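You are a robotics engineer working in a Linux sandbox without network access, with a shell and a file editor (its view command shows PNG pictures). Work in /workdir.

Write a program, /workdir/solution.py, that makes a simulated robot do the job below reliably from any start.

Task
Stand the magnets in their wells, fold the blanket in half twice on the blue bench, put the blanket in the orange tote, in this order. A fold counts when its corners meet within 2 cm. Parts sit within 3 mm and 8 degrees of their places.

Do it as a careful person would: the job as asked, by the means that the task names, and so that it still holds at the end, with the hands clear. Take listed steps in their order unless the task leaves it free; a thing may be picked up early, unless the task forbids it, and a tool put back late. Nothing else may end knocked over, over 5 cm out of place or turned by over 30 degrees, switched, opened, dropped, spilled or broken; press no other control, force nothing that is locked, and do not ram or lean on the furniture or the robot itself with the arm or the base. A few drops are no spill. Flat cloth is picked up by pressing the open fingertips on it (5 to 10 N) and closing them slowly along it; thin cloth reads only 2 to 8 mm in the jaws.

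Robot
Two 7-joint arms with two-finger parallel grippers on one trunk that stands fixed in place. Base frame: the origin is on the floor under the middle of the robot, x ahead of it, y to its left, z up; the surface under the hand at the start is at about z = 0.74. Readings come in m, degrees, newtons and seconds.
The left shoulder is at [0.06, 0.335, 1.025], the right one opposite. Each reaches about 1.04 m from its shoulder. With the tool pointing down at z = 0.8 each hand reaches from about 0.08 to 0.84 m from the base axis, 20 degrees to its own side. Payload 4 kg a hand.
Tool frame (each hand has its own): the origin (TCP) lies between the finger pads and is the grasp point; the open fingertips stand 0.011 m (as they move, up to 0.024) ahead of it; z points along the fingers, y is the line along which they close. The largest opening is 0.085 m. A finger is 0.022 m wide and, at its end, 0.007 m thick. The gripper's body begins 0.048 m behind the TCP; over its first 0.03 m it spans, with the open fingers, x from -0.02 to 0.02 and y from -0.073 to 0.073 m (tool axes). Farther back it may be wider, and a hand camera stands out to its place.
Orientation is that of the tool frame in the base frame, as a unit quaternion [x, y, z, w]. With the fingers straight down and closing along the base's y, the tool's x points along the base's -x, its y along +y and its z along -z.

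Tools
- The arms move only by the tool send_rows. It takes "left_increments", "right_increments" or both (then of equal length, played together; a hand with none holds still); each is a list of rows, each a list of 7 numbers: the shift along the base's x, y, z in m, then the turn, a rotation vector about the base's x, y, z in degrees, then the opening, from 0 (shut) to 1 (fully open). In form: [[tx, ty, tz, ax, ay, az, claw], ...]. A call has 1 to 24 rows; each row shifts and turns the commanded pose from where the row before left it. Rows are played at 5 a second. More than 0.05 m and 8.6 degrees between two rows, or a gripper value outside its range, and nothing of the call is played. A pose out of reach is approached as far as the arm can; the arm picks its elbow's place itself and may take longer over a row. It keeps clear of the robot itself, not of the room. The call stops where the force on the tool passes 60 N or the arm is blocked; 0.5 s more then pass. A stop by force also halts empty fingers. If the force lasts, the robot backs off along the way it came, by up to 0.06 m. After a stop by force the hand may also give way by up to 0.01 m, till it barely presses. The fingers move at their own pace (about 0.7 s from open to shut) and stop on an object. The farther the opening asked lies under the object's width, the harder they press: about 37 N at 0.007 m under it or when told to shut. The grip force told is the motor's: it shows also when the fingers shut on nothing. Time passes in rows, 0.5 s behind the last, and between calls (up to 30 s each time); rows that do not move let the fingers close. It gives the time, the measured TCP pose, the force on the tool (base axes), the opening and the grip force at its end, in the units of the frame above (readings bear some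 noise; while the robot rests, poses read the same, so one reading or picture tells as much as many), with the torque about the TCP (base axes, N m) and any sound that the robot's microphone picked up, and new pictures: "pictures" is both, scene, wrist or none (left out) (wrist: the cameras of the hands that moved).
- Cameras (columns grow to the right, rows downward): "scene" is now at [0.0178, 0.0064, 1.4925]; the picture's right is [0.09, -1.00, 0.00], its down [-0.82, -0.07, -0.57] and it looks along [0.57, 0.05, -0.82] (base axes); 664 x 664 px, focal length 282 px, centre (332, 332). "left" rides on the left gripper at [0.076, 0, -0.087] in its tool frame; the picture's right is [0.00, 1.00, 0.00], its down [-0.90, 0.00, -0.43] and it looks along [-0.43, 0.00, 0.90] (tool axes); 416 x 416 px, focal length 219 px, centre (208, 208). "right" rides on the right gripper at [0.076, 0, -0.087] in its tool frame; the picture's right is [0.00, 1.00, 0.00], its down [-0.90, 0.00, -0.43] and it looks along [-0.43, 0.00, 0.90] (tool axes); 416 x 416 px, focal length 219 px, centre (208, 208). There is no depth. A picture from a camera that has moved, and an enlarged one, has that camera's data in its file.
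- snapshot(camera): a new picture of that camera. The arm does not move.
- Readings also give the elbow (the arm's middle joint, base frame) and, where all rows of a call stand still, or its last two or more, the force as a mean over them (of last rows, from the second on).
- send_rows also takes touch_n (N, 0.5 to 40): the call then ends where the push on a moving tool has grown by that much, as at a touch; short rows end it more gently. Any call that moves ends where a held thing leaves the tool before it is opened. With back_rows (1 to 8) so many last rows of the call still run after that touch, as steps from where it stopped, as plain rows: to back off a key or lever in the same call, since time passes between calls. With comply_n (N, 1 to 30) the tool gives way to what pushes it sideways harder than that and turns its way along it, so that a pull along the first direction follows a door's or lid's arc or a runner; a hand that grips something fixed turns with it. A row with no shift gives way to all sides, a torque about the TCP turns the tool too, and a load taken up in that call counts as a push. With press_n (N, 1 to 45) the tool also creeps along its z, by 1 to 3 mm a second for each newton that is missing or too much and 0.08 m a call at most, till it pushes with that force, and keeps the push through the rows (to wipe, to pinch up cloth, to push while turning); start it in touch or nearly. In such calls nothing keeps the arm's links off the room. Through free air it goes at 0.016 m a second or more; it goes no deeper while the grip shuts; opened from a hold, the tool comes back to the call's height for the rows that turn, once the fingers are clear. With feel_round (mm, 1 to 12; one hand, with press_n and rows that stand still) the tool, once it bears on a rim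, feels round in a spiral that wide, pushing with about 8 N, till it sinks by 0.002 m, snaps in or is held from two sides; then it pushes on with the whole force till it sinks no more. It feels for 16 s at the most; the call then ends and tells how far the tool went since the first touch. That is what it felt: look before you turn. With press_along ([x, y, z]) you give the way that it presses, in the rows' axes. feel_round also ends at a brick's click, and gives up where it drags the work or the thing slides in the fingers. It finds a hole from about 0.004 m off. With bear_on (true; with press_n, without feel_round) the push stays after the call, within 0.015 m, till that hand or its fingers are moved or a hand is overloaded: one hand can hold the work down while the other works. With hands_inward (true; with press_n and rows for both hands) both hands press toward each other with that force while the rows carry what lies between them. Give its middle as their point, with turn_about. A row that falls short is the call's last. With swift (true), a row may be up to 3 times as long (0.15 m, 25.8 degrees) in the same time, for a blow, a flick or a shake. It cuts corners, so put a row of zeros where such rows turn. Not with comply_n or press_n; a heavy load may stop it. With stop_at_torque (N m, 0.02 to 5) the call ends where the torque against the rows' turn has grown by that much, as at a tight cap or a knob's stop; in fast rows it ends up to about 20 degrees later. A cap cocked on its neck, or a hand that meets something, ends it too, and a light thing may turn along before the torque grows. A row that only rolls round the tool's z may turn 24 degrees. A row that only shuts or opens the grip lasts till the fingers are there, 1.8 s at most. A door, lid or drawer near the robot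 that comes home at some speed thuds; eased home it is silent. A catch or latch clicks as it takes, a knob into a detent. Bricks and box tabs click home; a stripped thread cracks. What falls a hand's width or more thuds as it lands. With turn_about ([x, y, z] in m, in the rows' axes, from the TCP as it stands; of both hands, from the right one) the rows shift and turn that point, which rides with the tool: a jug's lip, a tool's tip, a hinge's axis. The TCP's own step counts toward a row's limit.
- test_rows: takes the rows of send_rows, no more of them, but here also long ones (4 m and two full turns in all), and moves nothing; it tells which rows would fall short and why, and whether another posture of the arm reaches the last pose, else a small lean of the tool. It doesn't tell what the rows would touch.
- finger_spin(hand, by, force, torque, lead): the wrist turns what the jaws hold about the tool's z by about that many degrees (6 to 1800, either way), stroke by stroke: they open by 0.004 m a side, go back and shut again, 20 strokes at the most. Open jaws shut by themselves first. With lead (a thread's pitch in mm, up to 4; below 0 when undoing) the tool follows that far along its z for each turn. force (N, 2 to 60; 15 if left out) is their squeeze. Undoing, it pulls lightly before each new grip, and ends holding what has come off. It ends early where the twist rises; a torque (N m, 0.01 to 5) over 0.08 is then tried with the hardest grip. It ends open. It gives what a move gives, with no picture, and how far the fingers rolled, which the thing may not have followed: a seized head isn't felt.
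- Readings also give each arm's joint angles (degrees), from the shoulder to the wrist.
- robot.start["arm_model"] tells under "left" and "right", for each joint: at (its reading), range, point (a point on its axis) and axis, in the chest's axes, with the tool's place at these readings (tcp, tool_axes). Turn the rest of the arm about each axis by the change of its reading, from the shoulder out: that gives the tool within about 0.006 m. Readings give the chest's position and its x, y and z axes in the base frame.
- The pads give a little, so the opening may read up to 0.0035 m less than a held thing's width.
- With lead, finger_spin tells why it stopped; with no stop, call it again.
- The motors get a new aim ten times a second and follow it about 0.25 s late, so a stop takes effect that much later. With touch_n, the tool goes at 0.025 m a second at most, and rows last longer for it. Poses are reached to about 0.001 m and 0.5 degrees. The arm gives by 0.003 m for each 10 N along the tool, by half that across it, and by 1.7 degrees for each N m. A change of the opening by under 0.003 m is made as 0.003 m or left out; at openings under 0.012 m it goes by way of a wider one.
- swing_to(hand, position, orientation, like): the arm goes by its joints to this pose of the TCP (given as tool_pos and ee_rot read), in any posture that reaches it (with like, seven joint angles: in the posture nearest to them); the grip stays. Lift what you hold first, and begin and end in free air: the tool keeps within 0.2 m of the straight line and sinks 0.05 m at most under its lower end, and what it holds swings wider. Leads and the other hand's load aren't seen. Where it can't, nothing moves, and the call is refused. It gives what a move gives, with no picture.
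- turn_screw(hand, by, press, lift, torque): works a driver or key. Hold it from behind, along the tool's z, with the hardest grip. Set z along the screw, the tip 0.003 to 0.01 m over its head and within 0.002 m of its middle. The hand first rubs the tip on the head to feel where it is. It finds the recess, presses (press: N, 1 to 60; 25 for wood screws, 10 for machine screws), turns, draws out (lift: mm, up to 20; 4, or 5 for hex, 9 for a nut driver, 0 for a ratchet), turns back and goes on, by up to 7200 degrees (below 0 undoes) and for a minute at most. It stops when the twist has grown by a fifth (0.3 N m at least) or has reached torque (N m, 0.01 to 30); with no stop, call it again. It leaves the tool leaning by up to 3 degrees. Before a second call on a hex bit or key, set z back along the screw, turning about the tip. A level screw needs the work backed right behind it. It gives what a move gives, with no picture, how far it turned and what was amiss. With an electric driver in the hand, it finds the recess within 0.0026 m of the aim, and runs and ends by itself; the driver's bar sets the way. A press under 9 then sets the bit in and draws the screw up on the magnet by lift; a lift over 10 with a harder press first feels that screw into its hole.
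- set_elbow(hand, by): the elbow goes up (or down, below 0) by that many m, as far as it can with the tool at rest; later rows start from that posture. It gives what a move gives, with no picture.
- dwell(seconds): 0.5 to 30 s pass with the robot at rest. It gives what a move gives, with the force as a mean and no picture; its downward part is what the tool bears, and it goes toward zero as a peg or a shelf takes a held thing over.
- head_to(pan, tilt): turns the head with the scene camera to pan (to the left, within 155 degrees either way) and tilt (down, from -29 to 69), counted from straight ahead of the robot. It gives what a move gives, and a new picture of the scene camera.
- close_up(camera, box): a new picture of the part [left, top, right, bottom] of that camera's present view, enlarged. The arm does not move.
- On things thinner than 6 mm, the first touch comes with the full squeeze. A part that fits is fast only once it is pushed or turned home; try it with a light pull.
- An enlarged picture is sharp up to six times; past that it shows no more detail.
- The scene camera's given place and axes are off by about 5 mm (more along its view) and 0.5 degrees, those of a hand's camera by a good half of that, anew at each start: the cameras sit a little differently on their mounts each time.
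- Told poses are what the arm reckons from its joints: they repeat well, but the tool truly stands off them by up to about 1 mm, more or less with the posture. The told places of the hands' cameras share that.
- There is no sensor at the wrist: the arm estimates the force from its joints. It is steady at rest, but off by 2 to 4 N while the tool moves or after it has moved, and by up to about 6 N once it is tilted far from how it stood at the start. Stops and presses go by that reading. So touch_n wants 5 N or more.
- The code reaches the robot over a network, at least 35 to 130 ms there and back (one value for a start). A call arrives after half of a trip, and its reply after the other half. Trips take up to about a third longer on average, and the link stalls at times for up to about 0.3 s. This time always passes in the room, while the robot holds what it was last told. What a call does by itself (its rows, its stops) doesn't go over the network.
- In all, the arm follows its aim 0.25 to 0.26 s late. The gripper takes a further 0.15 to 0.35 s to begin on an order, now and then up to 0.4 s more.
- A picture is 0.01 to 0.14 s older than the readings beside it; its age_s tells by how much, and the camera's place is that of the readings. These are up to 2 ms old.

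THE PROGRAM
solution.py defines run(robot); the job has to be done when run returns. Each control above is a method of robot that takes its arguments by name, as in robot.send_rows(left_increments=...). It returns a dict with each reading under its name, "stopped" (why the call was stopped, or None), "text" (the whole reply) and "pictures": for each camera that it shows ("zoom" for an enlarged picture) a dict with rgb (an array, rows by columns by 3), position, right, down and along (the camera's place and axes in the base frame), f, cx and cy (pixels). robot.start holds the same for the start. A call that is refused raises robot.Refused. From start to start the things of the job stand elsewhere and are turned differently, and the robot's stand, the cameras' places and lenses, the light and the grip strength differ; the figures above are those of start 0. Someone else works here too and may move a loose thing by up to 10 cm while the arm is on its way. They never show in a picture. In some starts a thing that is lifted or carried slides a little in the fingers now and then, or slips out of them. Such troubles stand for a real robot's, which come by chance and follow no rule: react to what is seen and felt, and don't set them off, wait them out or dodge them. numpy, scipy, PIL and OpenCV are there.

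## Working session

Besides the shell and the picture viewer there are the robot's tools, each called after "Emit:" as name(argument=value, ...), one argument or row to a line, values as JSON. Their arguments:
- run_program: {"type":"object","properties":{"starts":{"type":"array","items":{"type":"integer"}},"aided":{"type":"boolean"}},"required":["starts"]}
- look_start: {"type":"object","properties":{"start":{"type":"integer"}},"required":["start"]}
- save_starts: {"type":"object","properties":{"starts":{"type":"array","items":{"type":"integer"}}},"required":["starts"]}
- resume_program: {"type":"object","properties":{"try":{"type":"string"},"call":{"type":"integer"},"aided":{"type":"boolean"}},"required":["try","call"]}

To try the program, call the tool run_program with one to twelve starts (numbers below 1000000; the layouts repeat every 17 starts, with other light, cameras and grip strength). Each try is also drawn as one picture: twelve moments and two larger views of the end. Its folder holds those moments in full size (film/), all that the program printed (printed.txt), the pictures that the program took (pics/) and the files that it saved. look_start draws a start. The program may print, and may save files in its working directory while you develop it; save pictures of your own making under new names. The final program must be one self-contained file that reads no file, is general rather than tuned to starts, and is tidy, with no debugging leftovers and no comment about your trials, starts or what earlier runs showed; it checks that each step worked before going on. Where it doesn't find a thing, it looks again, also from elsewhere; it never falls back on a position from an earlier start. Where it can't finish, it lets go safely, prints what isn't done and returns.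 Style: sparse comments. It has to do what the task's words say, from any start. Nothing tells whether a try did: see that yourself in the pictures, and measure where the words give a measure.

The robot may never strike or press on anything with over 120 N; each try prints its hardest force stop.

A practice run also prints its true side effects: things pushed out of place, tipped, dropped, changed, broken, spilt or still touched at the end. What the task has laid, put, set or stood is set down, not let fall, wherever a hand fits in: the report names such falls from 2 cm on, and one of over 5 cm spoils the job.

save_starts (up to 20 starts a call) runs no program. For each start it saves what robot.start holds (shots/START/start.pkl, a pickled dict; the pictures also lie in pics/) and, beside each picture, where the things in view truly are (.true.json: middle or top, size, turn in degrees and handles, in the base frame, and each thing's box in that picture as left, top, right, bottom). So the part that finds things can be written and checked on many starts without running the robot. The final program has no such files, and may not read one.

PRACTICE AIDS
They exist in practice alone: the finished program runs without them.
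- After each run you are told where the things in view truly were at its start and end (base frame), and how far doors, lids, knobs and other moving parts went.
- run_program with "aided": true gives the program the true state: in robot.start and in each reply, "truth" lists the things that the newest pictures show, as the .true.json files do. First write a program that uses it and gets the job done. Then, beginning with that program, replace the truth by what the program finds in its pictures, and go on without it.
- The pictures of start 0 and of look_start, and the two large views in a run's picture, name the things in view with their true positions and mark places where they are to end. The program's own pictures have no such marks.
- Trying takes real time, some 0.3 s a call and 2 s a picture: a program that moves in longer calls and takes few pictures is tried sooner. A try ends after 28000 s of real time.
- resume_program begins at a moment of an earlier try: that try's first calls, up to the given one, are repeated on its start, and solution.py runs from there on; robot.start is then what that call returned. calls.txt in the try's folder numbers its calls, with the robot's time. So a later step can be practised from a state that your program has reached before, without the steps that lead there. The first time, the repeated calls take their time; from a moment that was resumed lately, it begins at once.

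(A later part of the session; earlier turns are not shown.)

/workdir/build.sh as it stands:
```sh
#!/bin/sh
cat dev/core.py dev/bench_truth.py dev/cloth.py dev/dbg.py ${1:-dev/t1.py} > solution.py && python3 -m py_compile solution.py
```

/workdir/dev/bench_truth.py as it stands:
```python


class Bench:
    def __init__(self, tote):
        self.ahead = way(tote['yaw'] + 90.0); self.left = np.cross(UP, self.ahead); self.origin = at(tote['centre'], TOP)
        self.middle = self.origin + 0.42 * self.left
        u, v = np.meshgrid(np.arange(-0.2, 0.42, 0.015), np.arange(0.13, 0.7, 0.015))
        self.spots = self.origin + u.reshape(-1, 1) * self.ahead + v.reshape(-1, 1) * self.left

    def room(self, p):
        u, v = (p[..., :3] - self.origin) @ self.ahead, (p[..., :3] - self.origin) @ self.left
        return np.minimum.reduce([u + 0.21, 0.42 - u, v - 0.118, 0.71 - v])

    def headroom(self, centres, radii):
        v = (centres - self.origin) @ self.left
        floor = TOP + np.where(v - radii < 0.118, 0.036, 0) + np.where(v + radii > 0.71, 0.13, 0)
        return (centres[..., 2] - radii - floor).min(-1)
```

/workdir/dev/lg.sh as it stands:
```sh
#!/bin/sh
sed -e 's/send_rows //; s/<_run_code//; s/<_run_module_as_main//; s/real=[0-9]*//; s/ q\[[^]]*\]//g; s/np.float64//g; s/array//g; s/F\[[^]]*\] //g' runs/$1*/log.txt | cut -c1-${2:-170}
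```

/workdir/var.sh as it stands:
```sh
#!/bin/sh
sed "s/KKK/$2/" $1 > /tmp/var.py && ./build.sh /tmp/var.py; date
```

Emit:
resume_program(
  try="027_start1",
  call=109,
  aided=true,
)

```text
start 1: the program ran to its end; ended at 342 s after 6 calls; force stops 0; side effects: spark blanket is still touched; picture: runs/028_start1/film.png
truly, at the start (base frame, m): magnet middle [0.575, -0.422, 0.757], turned 58.0 degrees; magnet middle [0.352, -0.42, 0.757], turned 84.0 degrees; magnet middle [0.464, -0.437, 0.757], turned -59.0 degrees; magnet middle [0.646, -0.451, 0.757], turned -143.0 degrees; magnet middle [0.78, -0.303, 0.757], turned -150.0 degrees; blanket middle [0.621, 0.149, 0.76], its own corners [[0.463, 0.176, 0.741], [0.582, 0.106, 0.741], [0.682, 0.225, 0.746], [0.626, 0.102, 0.741]], 23% lying open; blue bench top [0.625, 0.234, 0.74], turned 90.0 degrees; orange tote top [0.548, -0.265, 0.744], turned -90.0 degrees; spool washer middle [0.56, -0.585, 0.745], turned -90.0 degrees; small wire spool middle [0.45, -0.628, 0.769], turned -90.0 degrees; tote middle [0.52, -0.265, 0.756], turned -90.0 degrees; brake disc middle [0.56, -0.66, 0.745], turned -90.0 degrees; brake spring middle [0.61, -0.725, 0.75], turned -90.0 degrees; wing nut middle [0.61, -0.795, 0.75], turned -90.0 degrees
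truly, at the end (base frame, m): magnet middle [0.352, -0.42, 0.757], turned 84.0 degrees; blanket middle [0.454, 0.086, 0.861], its own corners [[0.342, 0.076, 0.79], [0.338, 0.093, 0.795], [0.327, 0.077, 0.779], [0.358, 0.077, 0.774]], 7% lying open; blue bench top [0.625, 0.234, 0.74], turned 90.0 degrees; tote middle [0.52, -0.265, 0.756], turned -90.0 degrees; firebrick liner middle [0.64, 0.474, 0.803], turned -90.0 degrees
```

```bash
cd /workdir; ./var.sh dev/t8.py "dict(aim=0.005)"
```

```text
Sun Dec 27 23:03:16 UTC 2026
```

Emit:
resume_program(
  try="027_start1",
  call=109,
  aided=true,
)

```text
start 1: the program ran to its end; ended at 341 s after 6 calls; force stops 0; side effects: spark blanket is still touched; picture: runs/029_start1/film.png
truly, at the start (base frame, m): magnet middle [0.575, -0.422, 0.757], turned 58.0 degrees; magnet middle [0.352, -0.42, 0.757], turned 84.0 degrees; magnet middle [0.464, -0.437, 0.757], turned -59.0 degrees; magnet middle [0.646, -0.451, 0.757], turned -143.0 degrees; magnet middle [0.78, -0.303, 0.757], turned -150.0 degrees; blanket middle [0.621, 0.149, 0.76], its own corners [[0.463, 0.176, 0.741], [0.582, 0.106, 0.741], [0.682, 0.225, 0.746], [0.626, 0.102, 0.741]], 23% lying open; blue bench top [0.625, 0.234, 0.74], turned 90.0 degrees; orange tote top [0.548, -0.265, 0.744], turned -90.0 degrees; spool washer middle [0.56, -0.585, 0.745], turned -90.0 degrees; small wire spool middle [0.45, -0.628, 0.769], turned -90.0 degrees; tote middle [0.52, -0.265, 0.756], turned -90.0 degrees; brake disc middle [0.56, -0.66, 0.745], turned -90.0 degrees; brake spring middle [0.61, -0.725, 0.75], turned -90.0 degrees; wing nut middle [0.61, -0.795, 0.75], turned -90.0 degrees
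truly, at the end (base frame, m): magnet middle [0.352, -0.42, 0.757], turned 84.0 degrees; magnet middle [0.464, -0.437, 0.757], turned -59.0 degrees; blanket middle [0.481, 0.082, 0.846], its own corners [[0.346, 0.078, 0.799], [0.369, 0.099, 0.78], [0.414, 0.129, 0.741], [0.461, 0.016, 0.741]], 12% lying open; blue bench top [0.625, 0.234, 0.74], turned 90.0 degrees; tote middle [0.52, -0.265, 0.756], turned -90.0 degrees; firebrick liner middle [0.64, 0.474, 0.803], turned -90.0 degrees
```

```bash
cd /workdir; ./var.sh dev/t8.py "dict(aim=-0.005)"
```

```text
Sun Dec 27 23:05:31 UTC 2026
```

Emit:
resume_program(
  try="027_start1",
  call=109,
  aided=true,
)

```text
start 1: the program ran to its end; ended at 341 s after 6 calls; force stops 0; side effects: spark blanket is still touched; picture: runs/030_start1/film.png
truly, at the start (base frame, m): magnet middle [0.575, -0.422, 0.757], turned 58.0 degrees; magnet middle [0.352, -0.42, 0.757], turned 84.0 degrees; magnet middle [0.464, -0.437, 0.757], turned -59.0 degrees; magnet middle [0.646, -0.451, 0.757], turned -143.0 degrees; magnet middle [0.78, -0.303, 0.757], turned -150.0 degrees; blanket middle [0.621, 0.149, 0.76], its own corners [[0.463, 0.176, 0.741], [0.582, 0.106, 0.741], [0.682, 0.225, 0.746], [0.626, 0.102, 0.741]], 23% lying open; blue bench top [0.625, 0.234, 0.74], turned 90.0 degrees; orange tote top [0.548, -0.265, 0.744], turned -90.0 degrees; spool washer middle [0.56, -0.585, 0.745], turned -90.0 degrees; small wire spool middle [0.45, -0.628, 0.769], turned -90.0 degrees; tote middle [0.52, -0.265, 0.756], turned -90.0 degrees; brake disc middle [0.56, -0.66, 0.745], turned -90.0 degrees; brake spring middle [0.61, -0.725, 0.75], turned -90.0 degrees; wing nut middle [0.61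, -0.795, 0.75], turned -90.0 degrees
truly, at the end (base frame, m): magnet middle [0.352, -0.42, 0.757], turned 84.0 degrees; blanket middle [0.48, 0.091, 0.846], its own corners [[0.344, 0.084, 0.771], [0.362, 0.099, 0.794], [0.486, 0.105, 0.741], [0.413, 0.032, 0.741]], 11% lying open; blue bench top [0.625, 0.234, 0.74], turned 90.0 degrees; tote middle [0.52, -0.265, 0.756], turned -90.0 degrees; firebrick liner middle [0.64, 0.474, 0.803], turned -90.0 degrees
```

```bash
cd /workdir; ./var.sh dev/t8.py "dict(aim=0.0, opening=0.085)"
```

```text
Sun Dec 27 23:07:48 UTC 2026
```

Emit:
resume_program(
  try="027_start1",
  call=109,
  aided=true,
)

```text
start 1: the program ran to its end; ended at 342 s after 6 calls; force stops 0; side effects: spark blanket is still touched; picture: runs/031_start1/film.png
truly, at the start (base frame, m): magnet middle [0.575, -0.422, 0.757], turned 58.0 degrees; magnet middle [0.352, -0.42, 0.757], turned 84.0 degrees; magnet middle [0.464, -0.437, 0.757], turned -59.0 degrees; magnet middle [0.646, -0.451, 0.757], turned -143.0 degrees; magnet middle [0.78, -0.303, 0.757], turned -150.0 degrees; blanket middle [0.621, 0.149, 0.76], its own corners [[0.463, 0.176, 0.741], [0.582, 0.106, 0.741], [0.682, 0.225, 0.746], [0.626, 0.102, 0.741]], 23% lying open; blue bench top [0.625, 0.234, 0.74], turned 90.0 degrees; orange tote top [0.548, -0.265, 0.744], turned -90.0 degrees; spool washer middle [0.56, -0.585, 0.745], turned -90.0 degrees; small wire spool middle [0.45, -0.628, 0.769], turned -90.0 degrees; tote middle [0.52, -0.265, 0.756], turned -90.0 degrees; brake disc middle [0.56, -0.66, 0.745], turned -90.0 degrees; brake spring middle [0.61, -0.725, 0.75], turned -90.0 degrees; wing nut middle [0.61, -0.795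, 0.75], turned -90.0 degrees
truly, at the end (base frame, m): magnet middle [0.352, -0.42, 0.757], turned 84.0 degrees; blanket middle [0.462, 0.085, 0.87], its own corners [[0.343, 0.076, 0.794], [0.354, 0.095, 0.804], [0.353, 0.076, 0.785], [0.363, 0.075, 0.775]], 6% lying open; blue bench top [0.625, 0.234, 0.74], turned 90.0 degrees; tote middle [0.52, -0.265, 0.756], turned -90.0 degrees; firebrick liner middle [0.64, 0.474, 0.803], turned -90.0 degrees
```

```bash
cd /workdir; ./var.sh dev/t8.py "dict(aim=0.0, opening=0.05)"
```

```text
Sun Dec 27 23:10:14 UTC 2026
```

Emit:
resume_program(
  try="027_start1",
  call=109,
  aided=true,
)

```text
start 1: the program ran to its end; ended at 340 s after 6 calls; force stops 0; side effects: spark blanket is still touched; picture: runs/032_start1/film.png
truly, at the start (base frame, m): magnet middle [0.575, -0.422, 0.757], turned 58.0 degrees; magnet middle [0.352, -0.42, 0.757], turned 84.0 degrees; magnet middle [0.464, -0.437, 0.757], turned -59.0 degrees; magnet middle [0.646, -0.451, 0.757], turned -143.0 degrees; magnet middle [0.78, -0.303, 0.757], turned -150.0 degrees; blanket middle [0.621, 0.149, 0.76], its own corners [[0.463, 0.176, 0.741], [0.582, 0.106, 0.741], [0.682, 0.225, 0.746], [0.626, 0.102, 0.741]], 23% lying open; blue bench top [0.625, 0.234, 0.74], turned 90.0 degrees; orange tote top [0.548, -0.265, 0.744], turned -90.0 degrees; spool washer middle [0.56, -0.585, 0.745], turned -90.0 degrees; small wire spool middle [0.45, -0.628, 0.769], turned -90.0 degrees; tote middle [0.52, -0.265, 0.756], turned -90.0 degrees; brake disc middle [0.56, -0.66, 0.745], turned -90.0 degrees; brake spring middle [0.61, -0.725, 0.75], turned -90.0 degrees; wing nut middle [0.61, -0.795, 0.75],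 turned -90.0 degrees
truly, at the end (base frame, m): magnet middle [0.352, -0.42, 0.757], turned 84.0 degrees; blanket middle [0.459, 0.086, 0.855], its own corners [[0.346, 0.074, 0.774], [0.356, 0.097, 0.782], [0.35, 0.081, 0.767], [0.35, 0.078, 0.771]], 7% lying open; blue bench top [0.625, 0.234, 0.74], turned 90.0 degrees; tote middle [0.52, -0.265, 0.756], turned -90.0 degrees; firebrick liner middle [0.64, 0.474, 0.803], turned -90.0 degrees
```

```bash
cd /workdir; for r in 028 029 030 031 032; do sh dev/lg.sh $r 330 | grep -E '^##|>|Error|Setb'; done
```

```text
## {'opening': 0.065, 'inset': 0.028, 'aim': 0.0, 'tilts': (0, 25)}
## clear 0.02639278246816569
## BEFORE [[-5, 1], [7, -6]]
## PINCH (ahead half longer, lateral) [[3, 16], [14, 5]] [0.0112, 0.0044]
## HANG [[5, 31, 1], [5, 3, 16]] [0.0037, 0.0044]
## {'opening': 0.065, 'inset': 0.028, 'aim': 0.005, 'tilts': (0, 25)}
## clear 0.0263927824681658
## BEFORE [[-15, 1], [-3, -6]]
## PINCH (ahead half longer, lateral) [[-27, -1], [-10, -9]] [0.0031, 0.0133]
## HANG [[0, 43, 114], [-19, -24, 22]] [0.0031, 0.0112]
## {'opening': 0.065, 'inset': 0.028, 'aim': -0.005, 'tilts': (0, 25)}
## clear 0.0263927824681658
## BEFORE [[5, 1], [17, -6]]
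## PINCH (ahead half longer, lateral) [[2, -12], [19, -18]] [0.0037, 0.0129]
## HANG [[0, -76, 70], [23, -19, 14]] [0.0037, 0.0129]
## {'opening': 0.085, 'inset': 0.028, 'aim': 0.0, 'tilts': (0, 25)}
## clear 0.02639278246816569
## BEFORE [[-5, 1], [7, -6]]
## PINCH (ahead half longer, lateral) [[0, 4], [14, -4]] [0.0037, 0.0037]
## HANG [[10, 10, 1], [10, -12, 19]] [0.0037, 0.0037]
## {'opening': 0.05, 'inset': 0.028, 'aim': 0.0, 'tilts': (0, 25)}
## clear 0.02639278246816569
## BEFORE [[-5, 1], [7, -6]]
## PINCH (ahead half longer, lateral) [[-4, -3], [10, -9]] [0.0024, 0.0041]
## HANG [[-4, 0, 4], [8, -11, 23]] [0.0024, 0.0041]
```

```bash
cd /workdir && ls -la . dev && cat build.sh var.sh && cat dev/core.py
```

```text
.:
total 92
drwxr-xr-x  9 agent agent  4096 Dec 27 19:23 .
drwxr-xr-x 22 root  root   4096 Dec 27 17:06 ..
drwxr-xr-x  2 agent agent  4096 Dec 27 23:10 __pycache__
-rwxr-xr-x  1 agent agent   136 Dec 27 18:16 build.sh
drwxr-xr-x  2 agent agent  4096 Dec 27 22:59 dev
drwxr-xr-x  2 agent agent  4096 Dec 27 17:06 pics
drwxr-xr-x 51 agent agent  4096 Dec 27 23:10 runs
drwxr-xr-x 19 agent agent  4096 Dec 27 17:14 shots
-rw-r--r--  1 agent agent 46913 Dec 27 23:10 solution.py
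drwxr-xr-x  3 agent agent  4096 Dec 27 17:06 start0
drwxr-xr-x  2 agent agent  4096 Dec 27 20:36 v
-rwxr-xr-x  1 agent agent    75 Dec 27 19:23 var.sh

dev:
total 172
drwxr-xr-x 2 agent agent  4096 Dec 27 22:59 .
drwxr-xr-x 9 agent agent  4096 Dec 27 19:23 ..
-rw-r--r-- 1 agent agent  2275 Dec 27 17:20 base0.py
-rw-r--r-- 1 agent agent  5241 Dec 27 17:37 base1.py
-rw-r--r-- 1 agent agent   841 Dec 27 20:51 bench_truth.py
-rw-r--r-- 1 agent agent  1726 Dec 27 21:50 chk_plan.py
-rw-r--r-- 1 agent agent 29940 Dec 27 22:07 cloth.py
-rw-r--r-- 1 agent agent 20583 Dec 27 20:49 cloth_old.py
-rw-r--r-- 1 agent agent 12623 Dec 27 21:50 core.py
-rw-r--r-- 1 agent agent  2020 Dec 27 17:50 dbg.py
-rw-r--r-- 1 agent agent  1710 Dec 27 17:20 e1.py
-rw-r--r-- 1 agent agent  1061 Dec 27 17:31 e2.py
-rw-r--r-- 1 agent agent  2368 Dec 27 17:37 e3.py
-rw-r--r-- 1 agent agent  2067 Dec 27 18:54 e4.py
-rw-r--r-- 1 agent agent  1855 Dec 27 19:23 e5.py
-rw-r--r-- 1 agent agent  1820 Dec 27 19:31 e6.py
-rwxr-xr-x 1 agent agent   195 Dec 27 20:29 lg.sh
-rw-r--r-- 1 agent agent   618 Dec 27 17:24 mont.py
-rwxr-xr-x 1 agent agent   197 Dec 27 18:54 sum.sh
-rw-r--r-- 1 agent agent   515 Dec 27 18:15 t1.py
-rw-r--r-- 1 agent agent   536 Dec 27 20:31 t2.py
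-rw-r--r-- 1 agent agent   412 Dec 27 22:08 t3.py
-rw-r--r-- 1 agent agent  2532 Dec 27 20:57 t4.py
-rw-r--r-- 1 agent agent  1176 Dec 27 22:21 t5.py
-rw-r--r-- 1 agent agent  2580 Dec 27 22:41 t6.py
-rw-r--r-- 1 agent agent  3557 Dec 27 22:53 t7.py
-rw-r--r-- 1 agent agent  1465 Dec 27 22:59 t8.py
#!/bin/sh
cat dev/core.py dev/bench_truth.py dev/cloth.py dev/dbg.py ${1:-dev/t1.py} > solution.py && python3 -m py_compile solution.py
#!/bin/sh
sed "s/KKK/$2/" $1 > /tmp/var.py && ./build.sh /tmp/var.py; date
"""Stand the magnets in their wells, fold the blanket twice, and lay it in the tote."""
import itertools
import math

import cv2
import numpy as np
from scipy import ndimage, optimize
from scipy.spatial.transform import Rotation

HANDS = ('left', 'right')
SIDE = {'left': 1, 'right': -1}
OTHER = {'left': 'right', 'right': 'left'}
UP = np.array([0.0, 0.0, 1.0])

SHOULDER = {h: np.array([0.06, 0.335 * SIDE[h], 1.025]) for h in HANDS}
UPPER_ARM, FOREARM, WRIST_TO_TIP = 0.421, 0.314, 0.333
TIP = 0.024
STROKE = 0.085
TOP = 0.74


class Setback(Exception):
    """A step did not work out."""


# ---------------------------------------------------------------- geometry
# A pose is [x, y, z, heading, tilt, bank]: the place of the shut fingertips, the way the hand's
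# camera faces, and how far the fingers point from straight down to that way and to its right.

def norm(v):
    return np.linalg.norm(v, axis=-1)


def unit(v):
    return v / norm(v)[..., None]


def way(degrees):
    a = np.radians(degrees)
    return np.stack([np.cos(a), np.sin(a), np.zeros_like(a)], -1)


def heading(v):
    return np.degrees(np.arctan2(v[..., 1], v[..., 0]))


def wrap(degrees):
    return (degrees + 180) % 360 - 180


def at(p, z):
    q = np.array(p, float)
    q[..., 2] = z
    return q


def pose(p, az, tilt, bank=0):
    p = np.asarray(p, float)
    return np.stack(np.broadcast_arrays(p[..., 0], p[..., 1], p[..., 2], az, tilt, bank), -1)


def moved(q, by):
    return q + np.concatenate([by, np.zeros_like(by)], -1)


def axes(q):
    t, b = np.radians(q[..., 4:5]), np.radians(q[..., 5:6])
    f, down = way(q[..., 3]), way(q[..., 3] - 90) * np.sin(b) - UP * np.cos(b)
    x, z = f * np.cos(t) - down * np.sin(t), f * np.sin(t) + down * np.cos(t)
    return x, np.cross(z, x), z


def rotation(q):
    return Rotation.from_matrix(np.stack(axes(q), -1))


def outward(hand, p):
    return heading(p[..., :3] - SHOULDER[hand])


def joints(hand, q):
    """Wrist and raised elbow for a pose."""
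    wrist = q[..., :3] - WRIST_TO_TIP * axes(q)[2]
    span = norm(wrist - SHOULDER[hand])[..., None]
    along = (wrist - SHOULDER[hand]) / span
    foot = np.clip((UPPER_ARM ** 2 - FOREARM ** 2 + span ** 2) / (2 * span), 0, UPPER_ARM)
    lift = unit(UP - along[..., 2:] * along)
    return wrist, SHOULDER[hand] + foot * along + np.sqrt(UPPER_ARM ** 2 - foot ** 2) * lift


def posture(hand, q):
    """Rough joint angles for a pose, with the elbow up."""
    wrist, elbow = joints(hand, q)
    az = outward(hand, wrist)
    upper, fore, tool = (math.degrees(math.atan2(v @ way(az), v[2])) % 360
                         for v in (elbow - SHOULDER[hand], wrist - elbow, axes(q)[2]))
    roll = SIDE[hand] * (az - heading(axes(q)[1]) - 90)
    return [float(wrap(a)) for a in (-SIDE[hand] * az, upper, 0, fore - upper, 0, max(wrap(tool - fore), 10), roll)]


def strain(hand, q):
    """0 where the arm is at ease, 1 near the end of a joint's range."""
    wrist, elbow = joints(hand, q)
    span = norm(wrist - SHOULDER[hand])
    bend = np.degrees(np.arccos(np.clip((unit(wrist - elbow) * axes(q)[2]).sum(-1), -1, 1)))
    turn = np.abs(wrap(q[..., 3] - outward(hand, wrist)))
    parts = [(span - 0.63) / 0.09, (span - 0.7) / 0.01, (0.36 - span) / 0.09, (bend - 85) / 27, (turn - 100) / 50]
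    return sum(np.maximum(p, 0) ** 2 for p in parts)


def straightness(hand, q):
    """Grows as the wrist nears its straight posture, where it may flip over."""
    wrist, elbow = joints(hand, q)
    out = way(outward(hand, wrist))
    fore, tool = (np.degrees(np.arctan2((v * out).sum(-1), -v[..., 2])) for v in (wrist - elbow, axes(q)[2]))
    return (np.maximum(20 - (fore - tool), 0) / 50) ** 2


def easiest(hand, p, az=None, tilt=25, tilts=(0, 40), swing=0, bank=0, roll=0):
    """The least strained pose at each point p, near the wished heading, tilt and bank, and its cost."""
    p = np.asarray(p, float)
    az = outward(hand, p) if az is None else np.broadcast_to(az, p.shape[:-1])
    grid = np.meshgrid(np.arange(-swing, swing + 1, 15), np.arange(tilts[0], tilts[1] + 1, 10 if roll else 5),
                       np.arange(-roll, roll + 1, 15))
    turns, leans, rolls = (a.ravel() for a in grid)
    q = pose(p[..., None, :], az[..., None] + turns, leans, bank + rolls)
    cost = strain(hand, q) + straightness(hand, q) + (turns / 150) ** 2 + ((leans - tilt) / 80) ** 2 + (rolls / 100) ** 2
    best = cost.argmin(-1)[..., None, None]
    return np.take_along_axis(q, best, -2)[..., 0, :], cost.min(-1)


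HAND_BALLS = np.array([  # tool x, tool y, distance behind the tips, radius
    [0, 0, 0.02, 0.022], [0, 0.04, 0.075, 0.03], [0, -0.04, 0.075, 0.03], [0, 0, 0.13, 0.045],
    [0.076, 0, 0.125, 0.03], [-0.076, 0, 0.125, 0.03], [0.06, 0, 0.175, 0.045],
    [0, 0, 0.2, 0.045], [0, 0, 0.27, 0.045], [0, 0, 0.333, 0.055]])
RADII = np.r_[HAND_BALLS[:, 3], np.full(7, 0.055)]


def balls(hand, q):
    x, y, z = (a[..., None, :] for a in axes(q))
    wrist, elbow = (a[..., None, :] for a in joints(hand, q))
    s = np.array([0.25, 0.5, 0.75, 1.0])[:, None]
    b = HAND_BALLS
    return np.concatenate([q[..., None, :3] + b[:, :1] * x + b[:, 1:2] * y - b[:, 2:3] * z,
                           wrist + s * (elbow - wrist), elbow + s[:3] * (SHOULDER[hand] - elbow)], -2)


def clearance(poses):
    """Free space between the two arms."""
    a, b = (balls(h, poses[h]) for h in HANDS)
    return (norm(a[..., :, None, :] - b[..., None, :, :]) - RADII[:, None] - RADII).min((-1, -2))


# ---------------------------------------------------------------- pictures

class View:
    def __init__(self, picture):
        self.rgb = np.asarray(picture['rgb'])
        self.place = np.asarray(picture['position'], float)
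        self.axes = np.array([picture['right'], picture['down'], picture['along']], float)
        self.f = picture['f']
        self.centre = np.array([picture['cx'], picture['cy']]) - 0.5
        soft = cv2.GaussianBlur(self.rgb.astype(np.float32), (0, 0), 0.8) + 2
        self.r, self.g, self.b = np.moveaxis(soft, -1, 0)

    def pixel(self, points):
        d = (points - self.place) @ self.axes.T
        return self.centre + self.f * d[..., :2] / np.maximum(d[..., 2:], 1e-3)

    def shows(self, points, border=6):
        px = self.pixel(points)
        return ((px > border) & (px < self.rgb.shape[0] - border)).all(-1)

    def ray(self, pixels):
        d = (np.asarray(pixels, float) - self.centre) / self.f
        return d @ self.axes[:2] + self.axes[2]

    def ground(self, pixels, z=TOP):
        ray = self.ray(pixels)
        return self.place + ray * (z - self.place[2]) / ray[..., 2:]

    def sample(self, image, points, outside=0.0):
        px = self.pixel(points)
        return ndimage.map_coordinates(image.astype(np.float32), [px[..., 1], px[..., 0]], order=1, cval=outside)

    def yellow(self):
        return (self.b < 0.8 * self.g) & (self.g > 0.68 * self.r) & (self.g < 0.99 * self.r) & (self.r > 35)

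    def blue(self):
        return (self.b > 1.12 * self.r) & (self.g > 1.05 * self.r) & (self.g > 0.8 * self.b) & (self.g > 55)

    def orange(self):
        return (self.g < 0.66 * self.r) & (self.b < 0.9 * self.g) & (self.r > 60)


# ---------------------------------------------------------------- motion

class Arms:
    def __init__(self, robot):
        self.robot = robot
        self.now = robot.start
        self.claw = {h: 1.0 for h in HANDS}

    def call(self, name, **arguments):
        try:
            reply = getattr(self.robot, name)(**arguments)
        except self.robot.Refused as refusal:
            raise Setback(f'{name} was refused: {refusal}') from refusal
        if 'left_tool_pos' in reply:
            self.now = reply
        return reply

    def look(self, camera):
        return View(self.call('snapshot', camera=camera)['pictures'][camera])

    def zoom(self, camera, view, point, half):
        """An enlarged picture of the part of a view that lies round a point."""
        size = view.rgb.shape[0]
        half = int(min(half, size // 2))
        x, y = np.clip(view.pixel(point), half, size - half).astype(int).tolist()
        reply = self.call('close_up', camera=camera, box=[x - half, y - half, x + half, y + half])
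        return View(reply['pictures']['zoom'])

    def gap(self, hand):
        return self.now[hand + '_finger_gap']

    def holds(self, hand):
        return self.claw[hand] == 0 and self.gap(hand) > 0.001

    def turned(self, hand):
        return Rotation.from_quat(self.now[hand + '_ee_rot'])

    def tip(self, hand):
        return np.array(self.now[hand + '_tool_pos']) + self.turned(hand).apply([0, 0, TIP])

    def pose(self, hand):
        x, y, z = self.turned(hand).as_matrix().T
        az = heading(y) + 90
        tilt = math.degrees(math.atan2(z @ way(az), x @ way(az)))
        return pose(self.tip(hand), wrap(az), tilt, math.degrees(math.asin(y[2])))

    def play(self, rows, pictures='none', **options):
        count = len(next(iter(rows.values())))
        for i in range(0, count, 24):
            part = {h + '_increments': np.asarray(r[i:i + 24], float).tolist() for h, r in rows.items()}
            reply = self.call('send_rows', pictures=pictures if i + 24 >= count else 'none', **part, **options)
            if reply['stopped']:
                break
        return reply

    def route(self, ways, step=0.045, ease=False):
        """Poses of both hands, row by row, along the given waypoints."""
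        knots = {}
        for h, points in ways.items():
            k = np.array([self.pose(h), *points])
            out = outward(h, k)
            k[:, 3] = out + wrap(k[:, 3] - out)
            knots[h] = k
        legs = [np.diff(k, axis=0) for k in knots.values()]
        length = np.max([np.maximum(norm(d[:, :3]) / step, norm(d[:, 3:]) / 7.5) for d in legs], 0)
        marks = np.r_[0, np.cumsum(length + 1e-6)]
        pace = np.ones(math.ceil(marks[-1]))
        if ease and len(pace) > 1:
            pace = np.r_[0.25, 0.6, pace[1:], 0.6, 0.25]
        times = np.r_[0, np.cumsum(pace)] / pace.sum() * marks[-1]
        return {h: np.stack([np.interp(times, marks, k[:, i]) for i in range(6)], 1) for h, k in knots.items()}

    def room(self, track):
        """Free space between the arms at each row of a route."""
        return clearance({h: track.get(h, self.pose(h)) for h in HANDS})

    def glide(self, ways, step=0.045, rest=0, ease=True, pictures='none', **options):
        """Moves the hands together through their waypoints, and checks that they got there."""
        track = self.route(ways, step, ease)
        room = self.room(track)
        if room[1:].min() < min(0.0, room[0] - 0.003):
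            raise Setback('the arms would meet')
        rows = {}
        for h, q in track.items():
            turn = Rotation.concatenate([self.turned(h), rotation(q[1:])])
            place = q[:, :3] - turn.apply([0, 0, TIP])
            steps = np.c_[np.diff(place, axis=0), (turn[1:] * turn[:-1].inv()).as_rotvec(degrees=True)]
            steps[:, 3:] /= np.maximum(norm(steps[:, 3:]) / 8.5, 1)[:, None]
            steps = np.r_[steps, np.zeros((rest, 6))]
            rows[h] = np.c_[steps, np.full(len(steps), self.claw[h])]
        reply = self.play(rows, pictures, **options)
        if not options and any(norm(self.tip(h) - q[-1, :3]) > 0.02 for h, q in track.items()):
            raise Setback('a hand did not get to its place')
        return reply

    def go(self, hand, *points, **options):
        return self.glide({hand: points}, **options)

    def view_from(self, hand, *points, rest=0):
        reply = self.go(hand, *points, rest=rest, pictures='wrist')
        return View(reply['pictures'][hand]) if hand in reply['pictures'] else self.look(hand)

    def swing(self, hand, q):
        """Goes by the joints, to a posture with the elbow up and the wrist mid-range."""
        turn = rotation(q)
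        self.call('swing_to', hand=hand, position=(q[:3] - turn.apply([0, 0, TIP])).tolist(),
                  orientation=turn.as_quat().tolist(), like=posture(hand, q))
        if norm(self.tip(hand) - q[:3]) > 0.02:
            raise Setback('a hand did not get to its place')

    def at_ease(self, hand):
        angles = self.now[hand + '_joint angles']
        sag = norm(self.now[hand + '_elbow'] - joints(hand, self.pose(hand))[1])
        return sag < 0.12 and angles[5] > 0 and max(abs(angles[2]), abs(angles[4])) < 80

    def grip(self, hands, opening):
        for h in hands:
            self.claw[h] = min(opening / STROKE, 1.0)
        self.play({h: [[0] * 6 + [self.claw[h]]] for h in hands})
```

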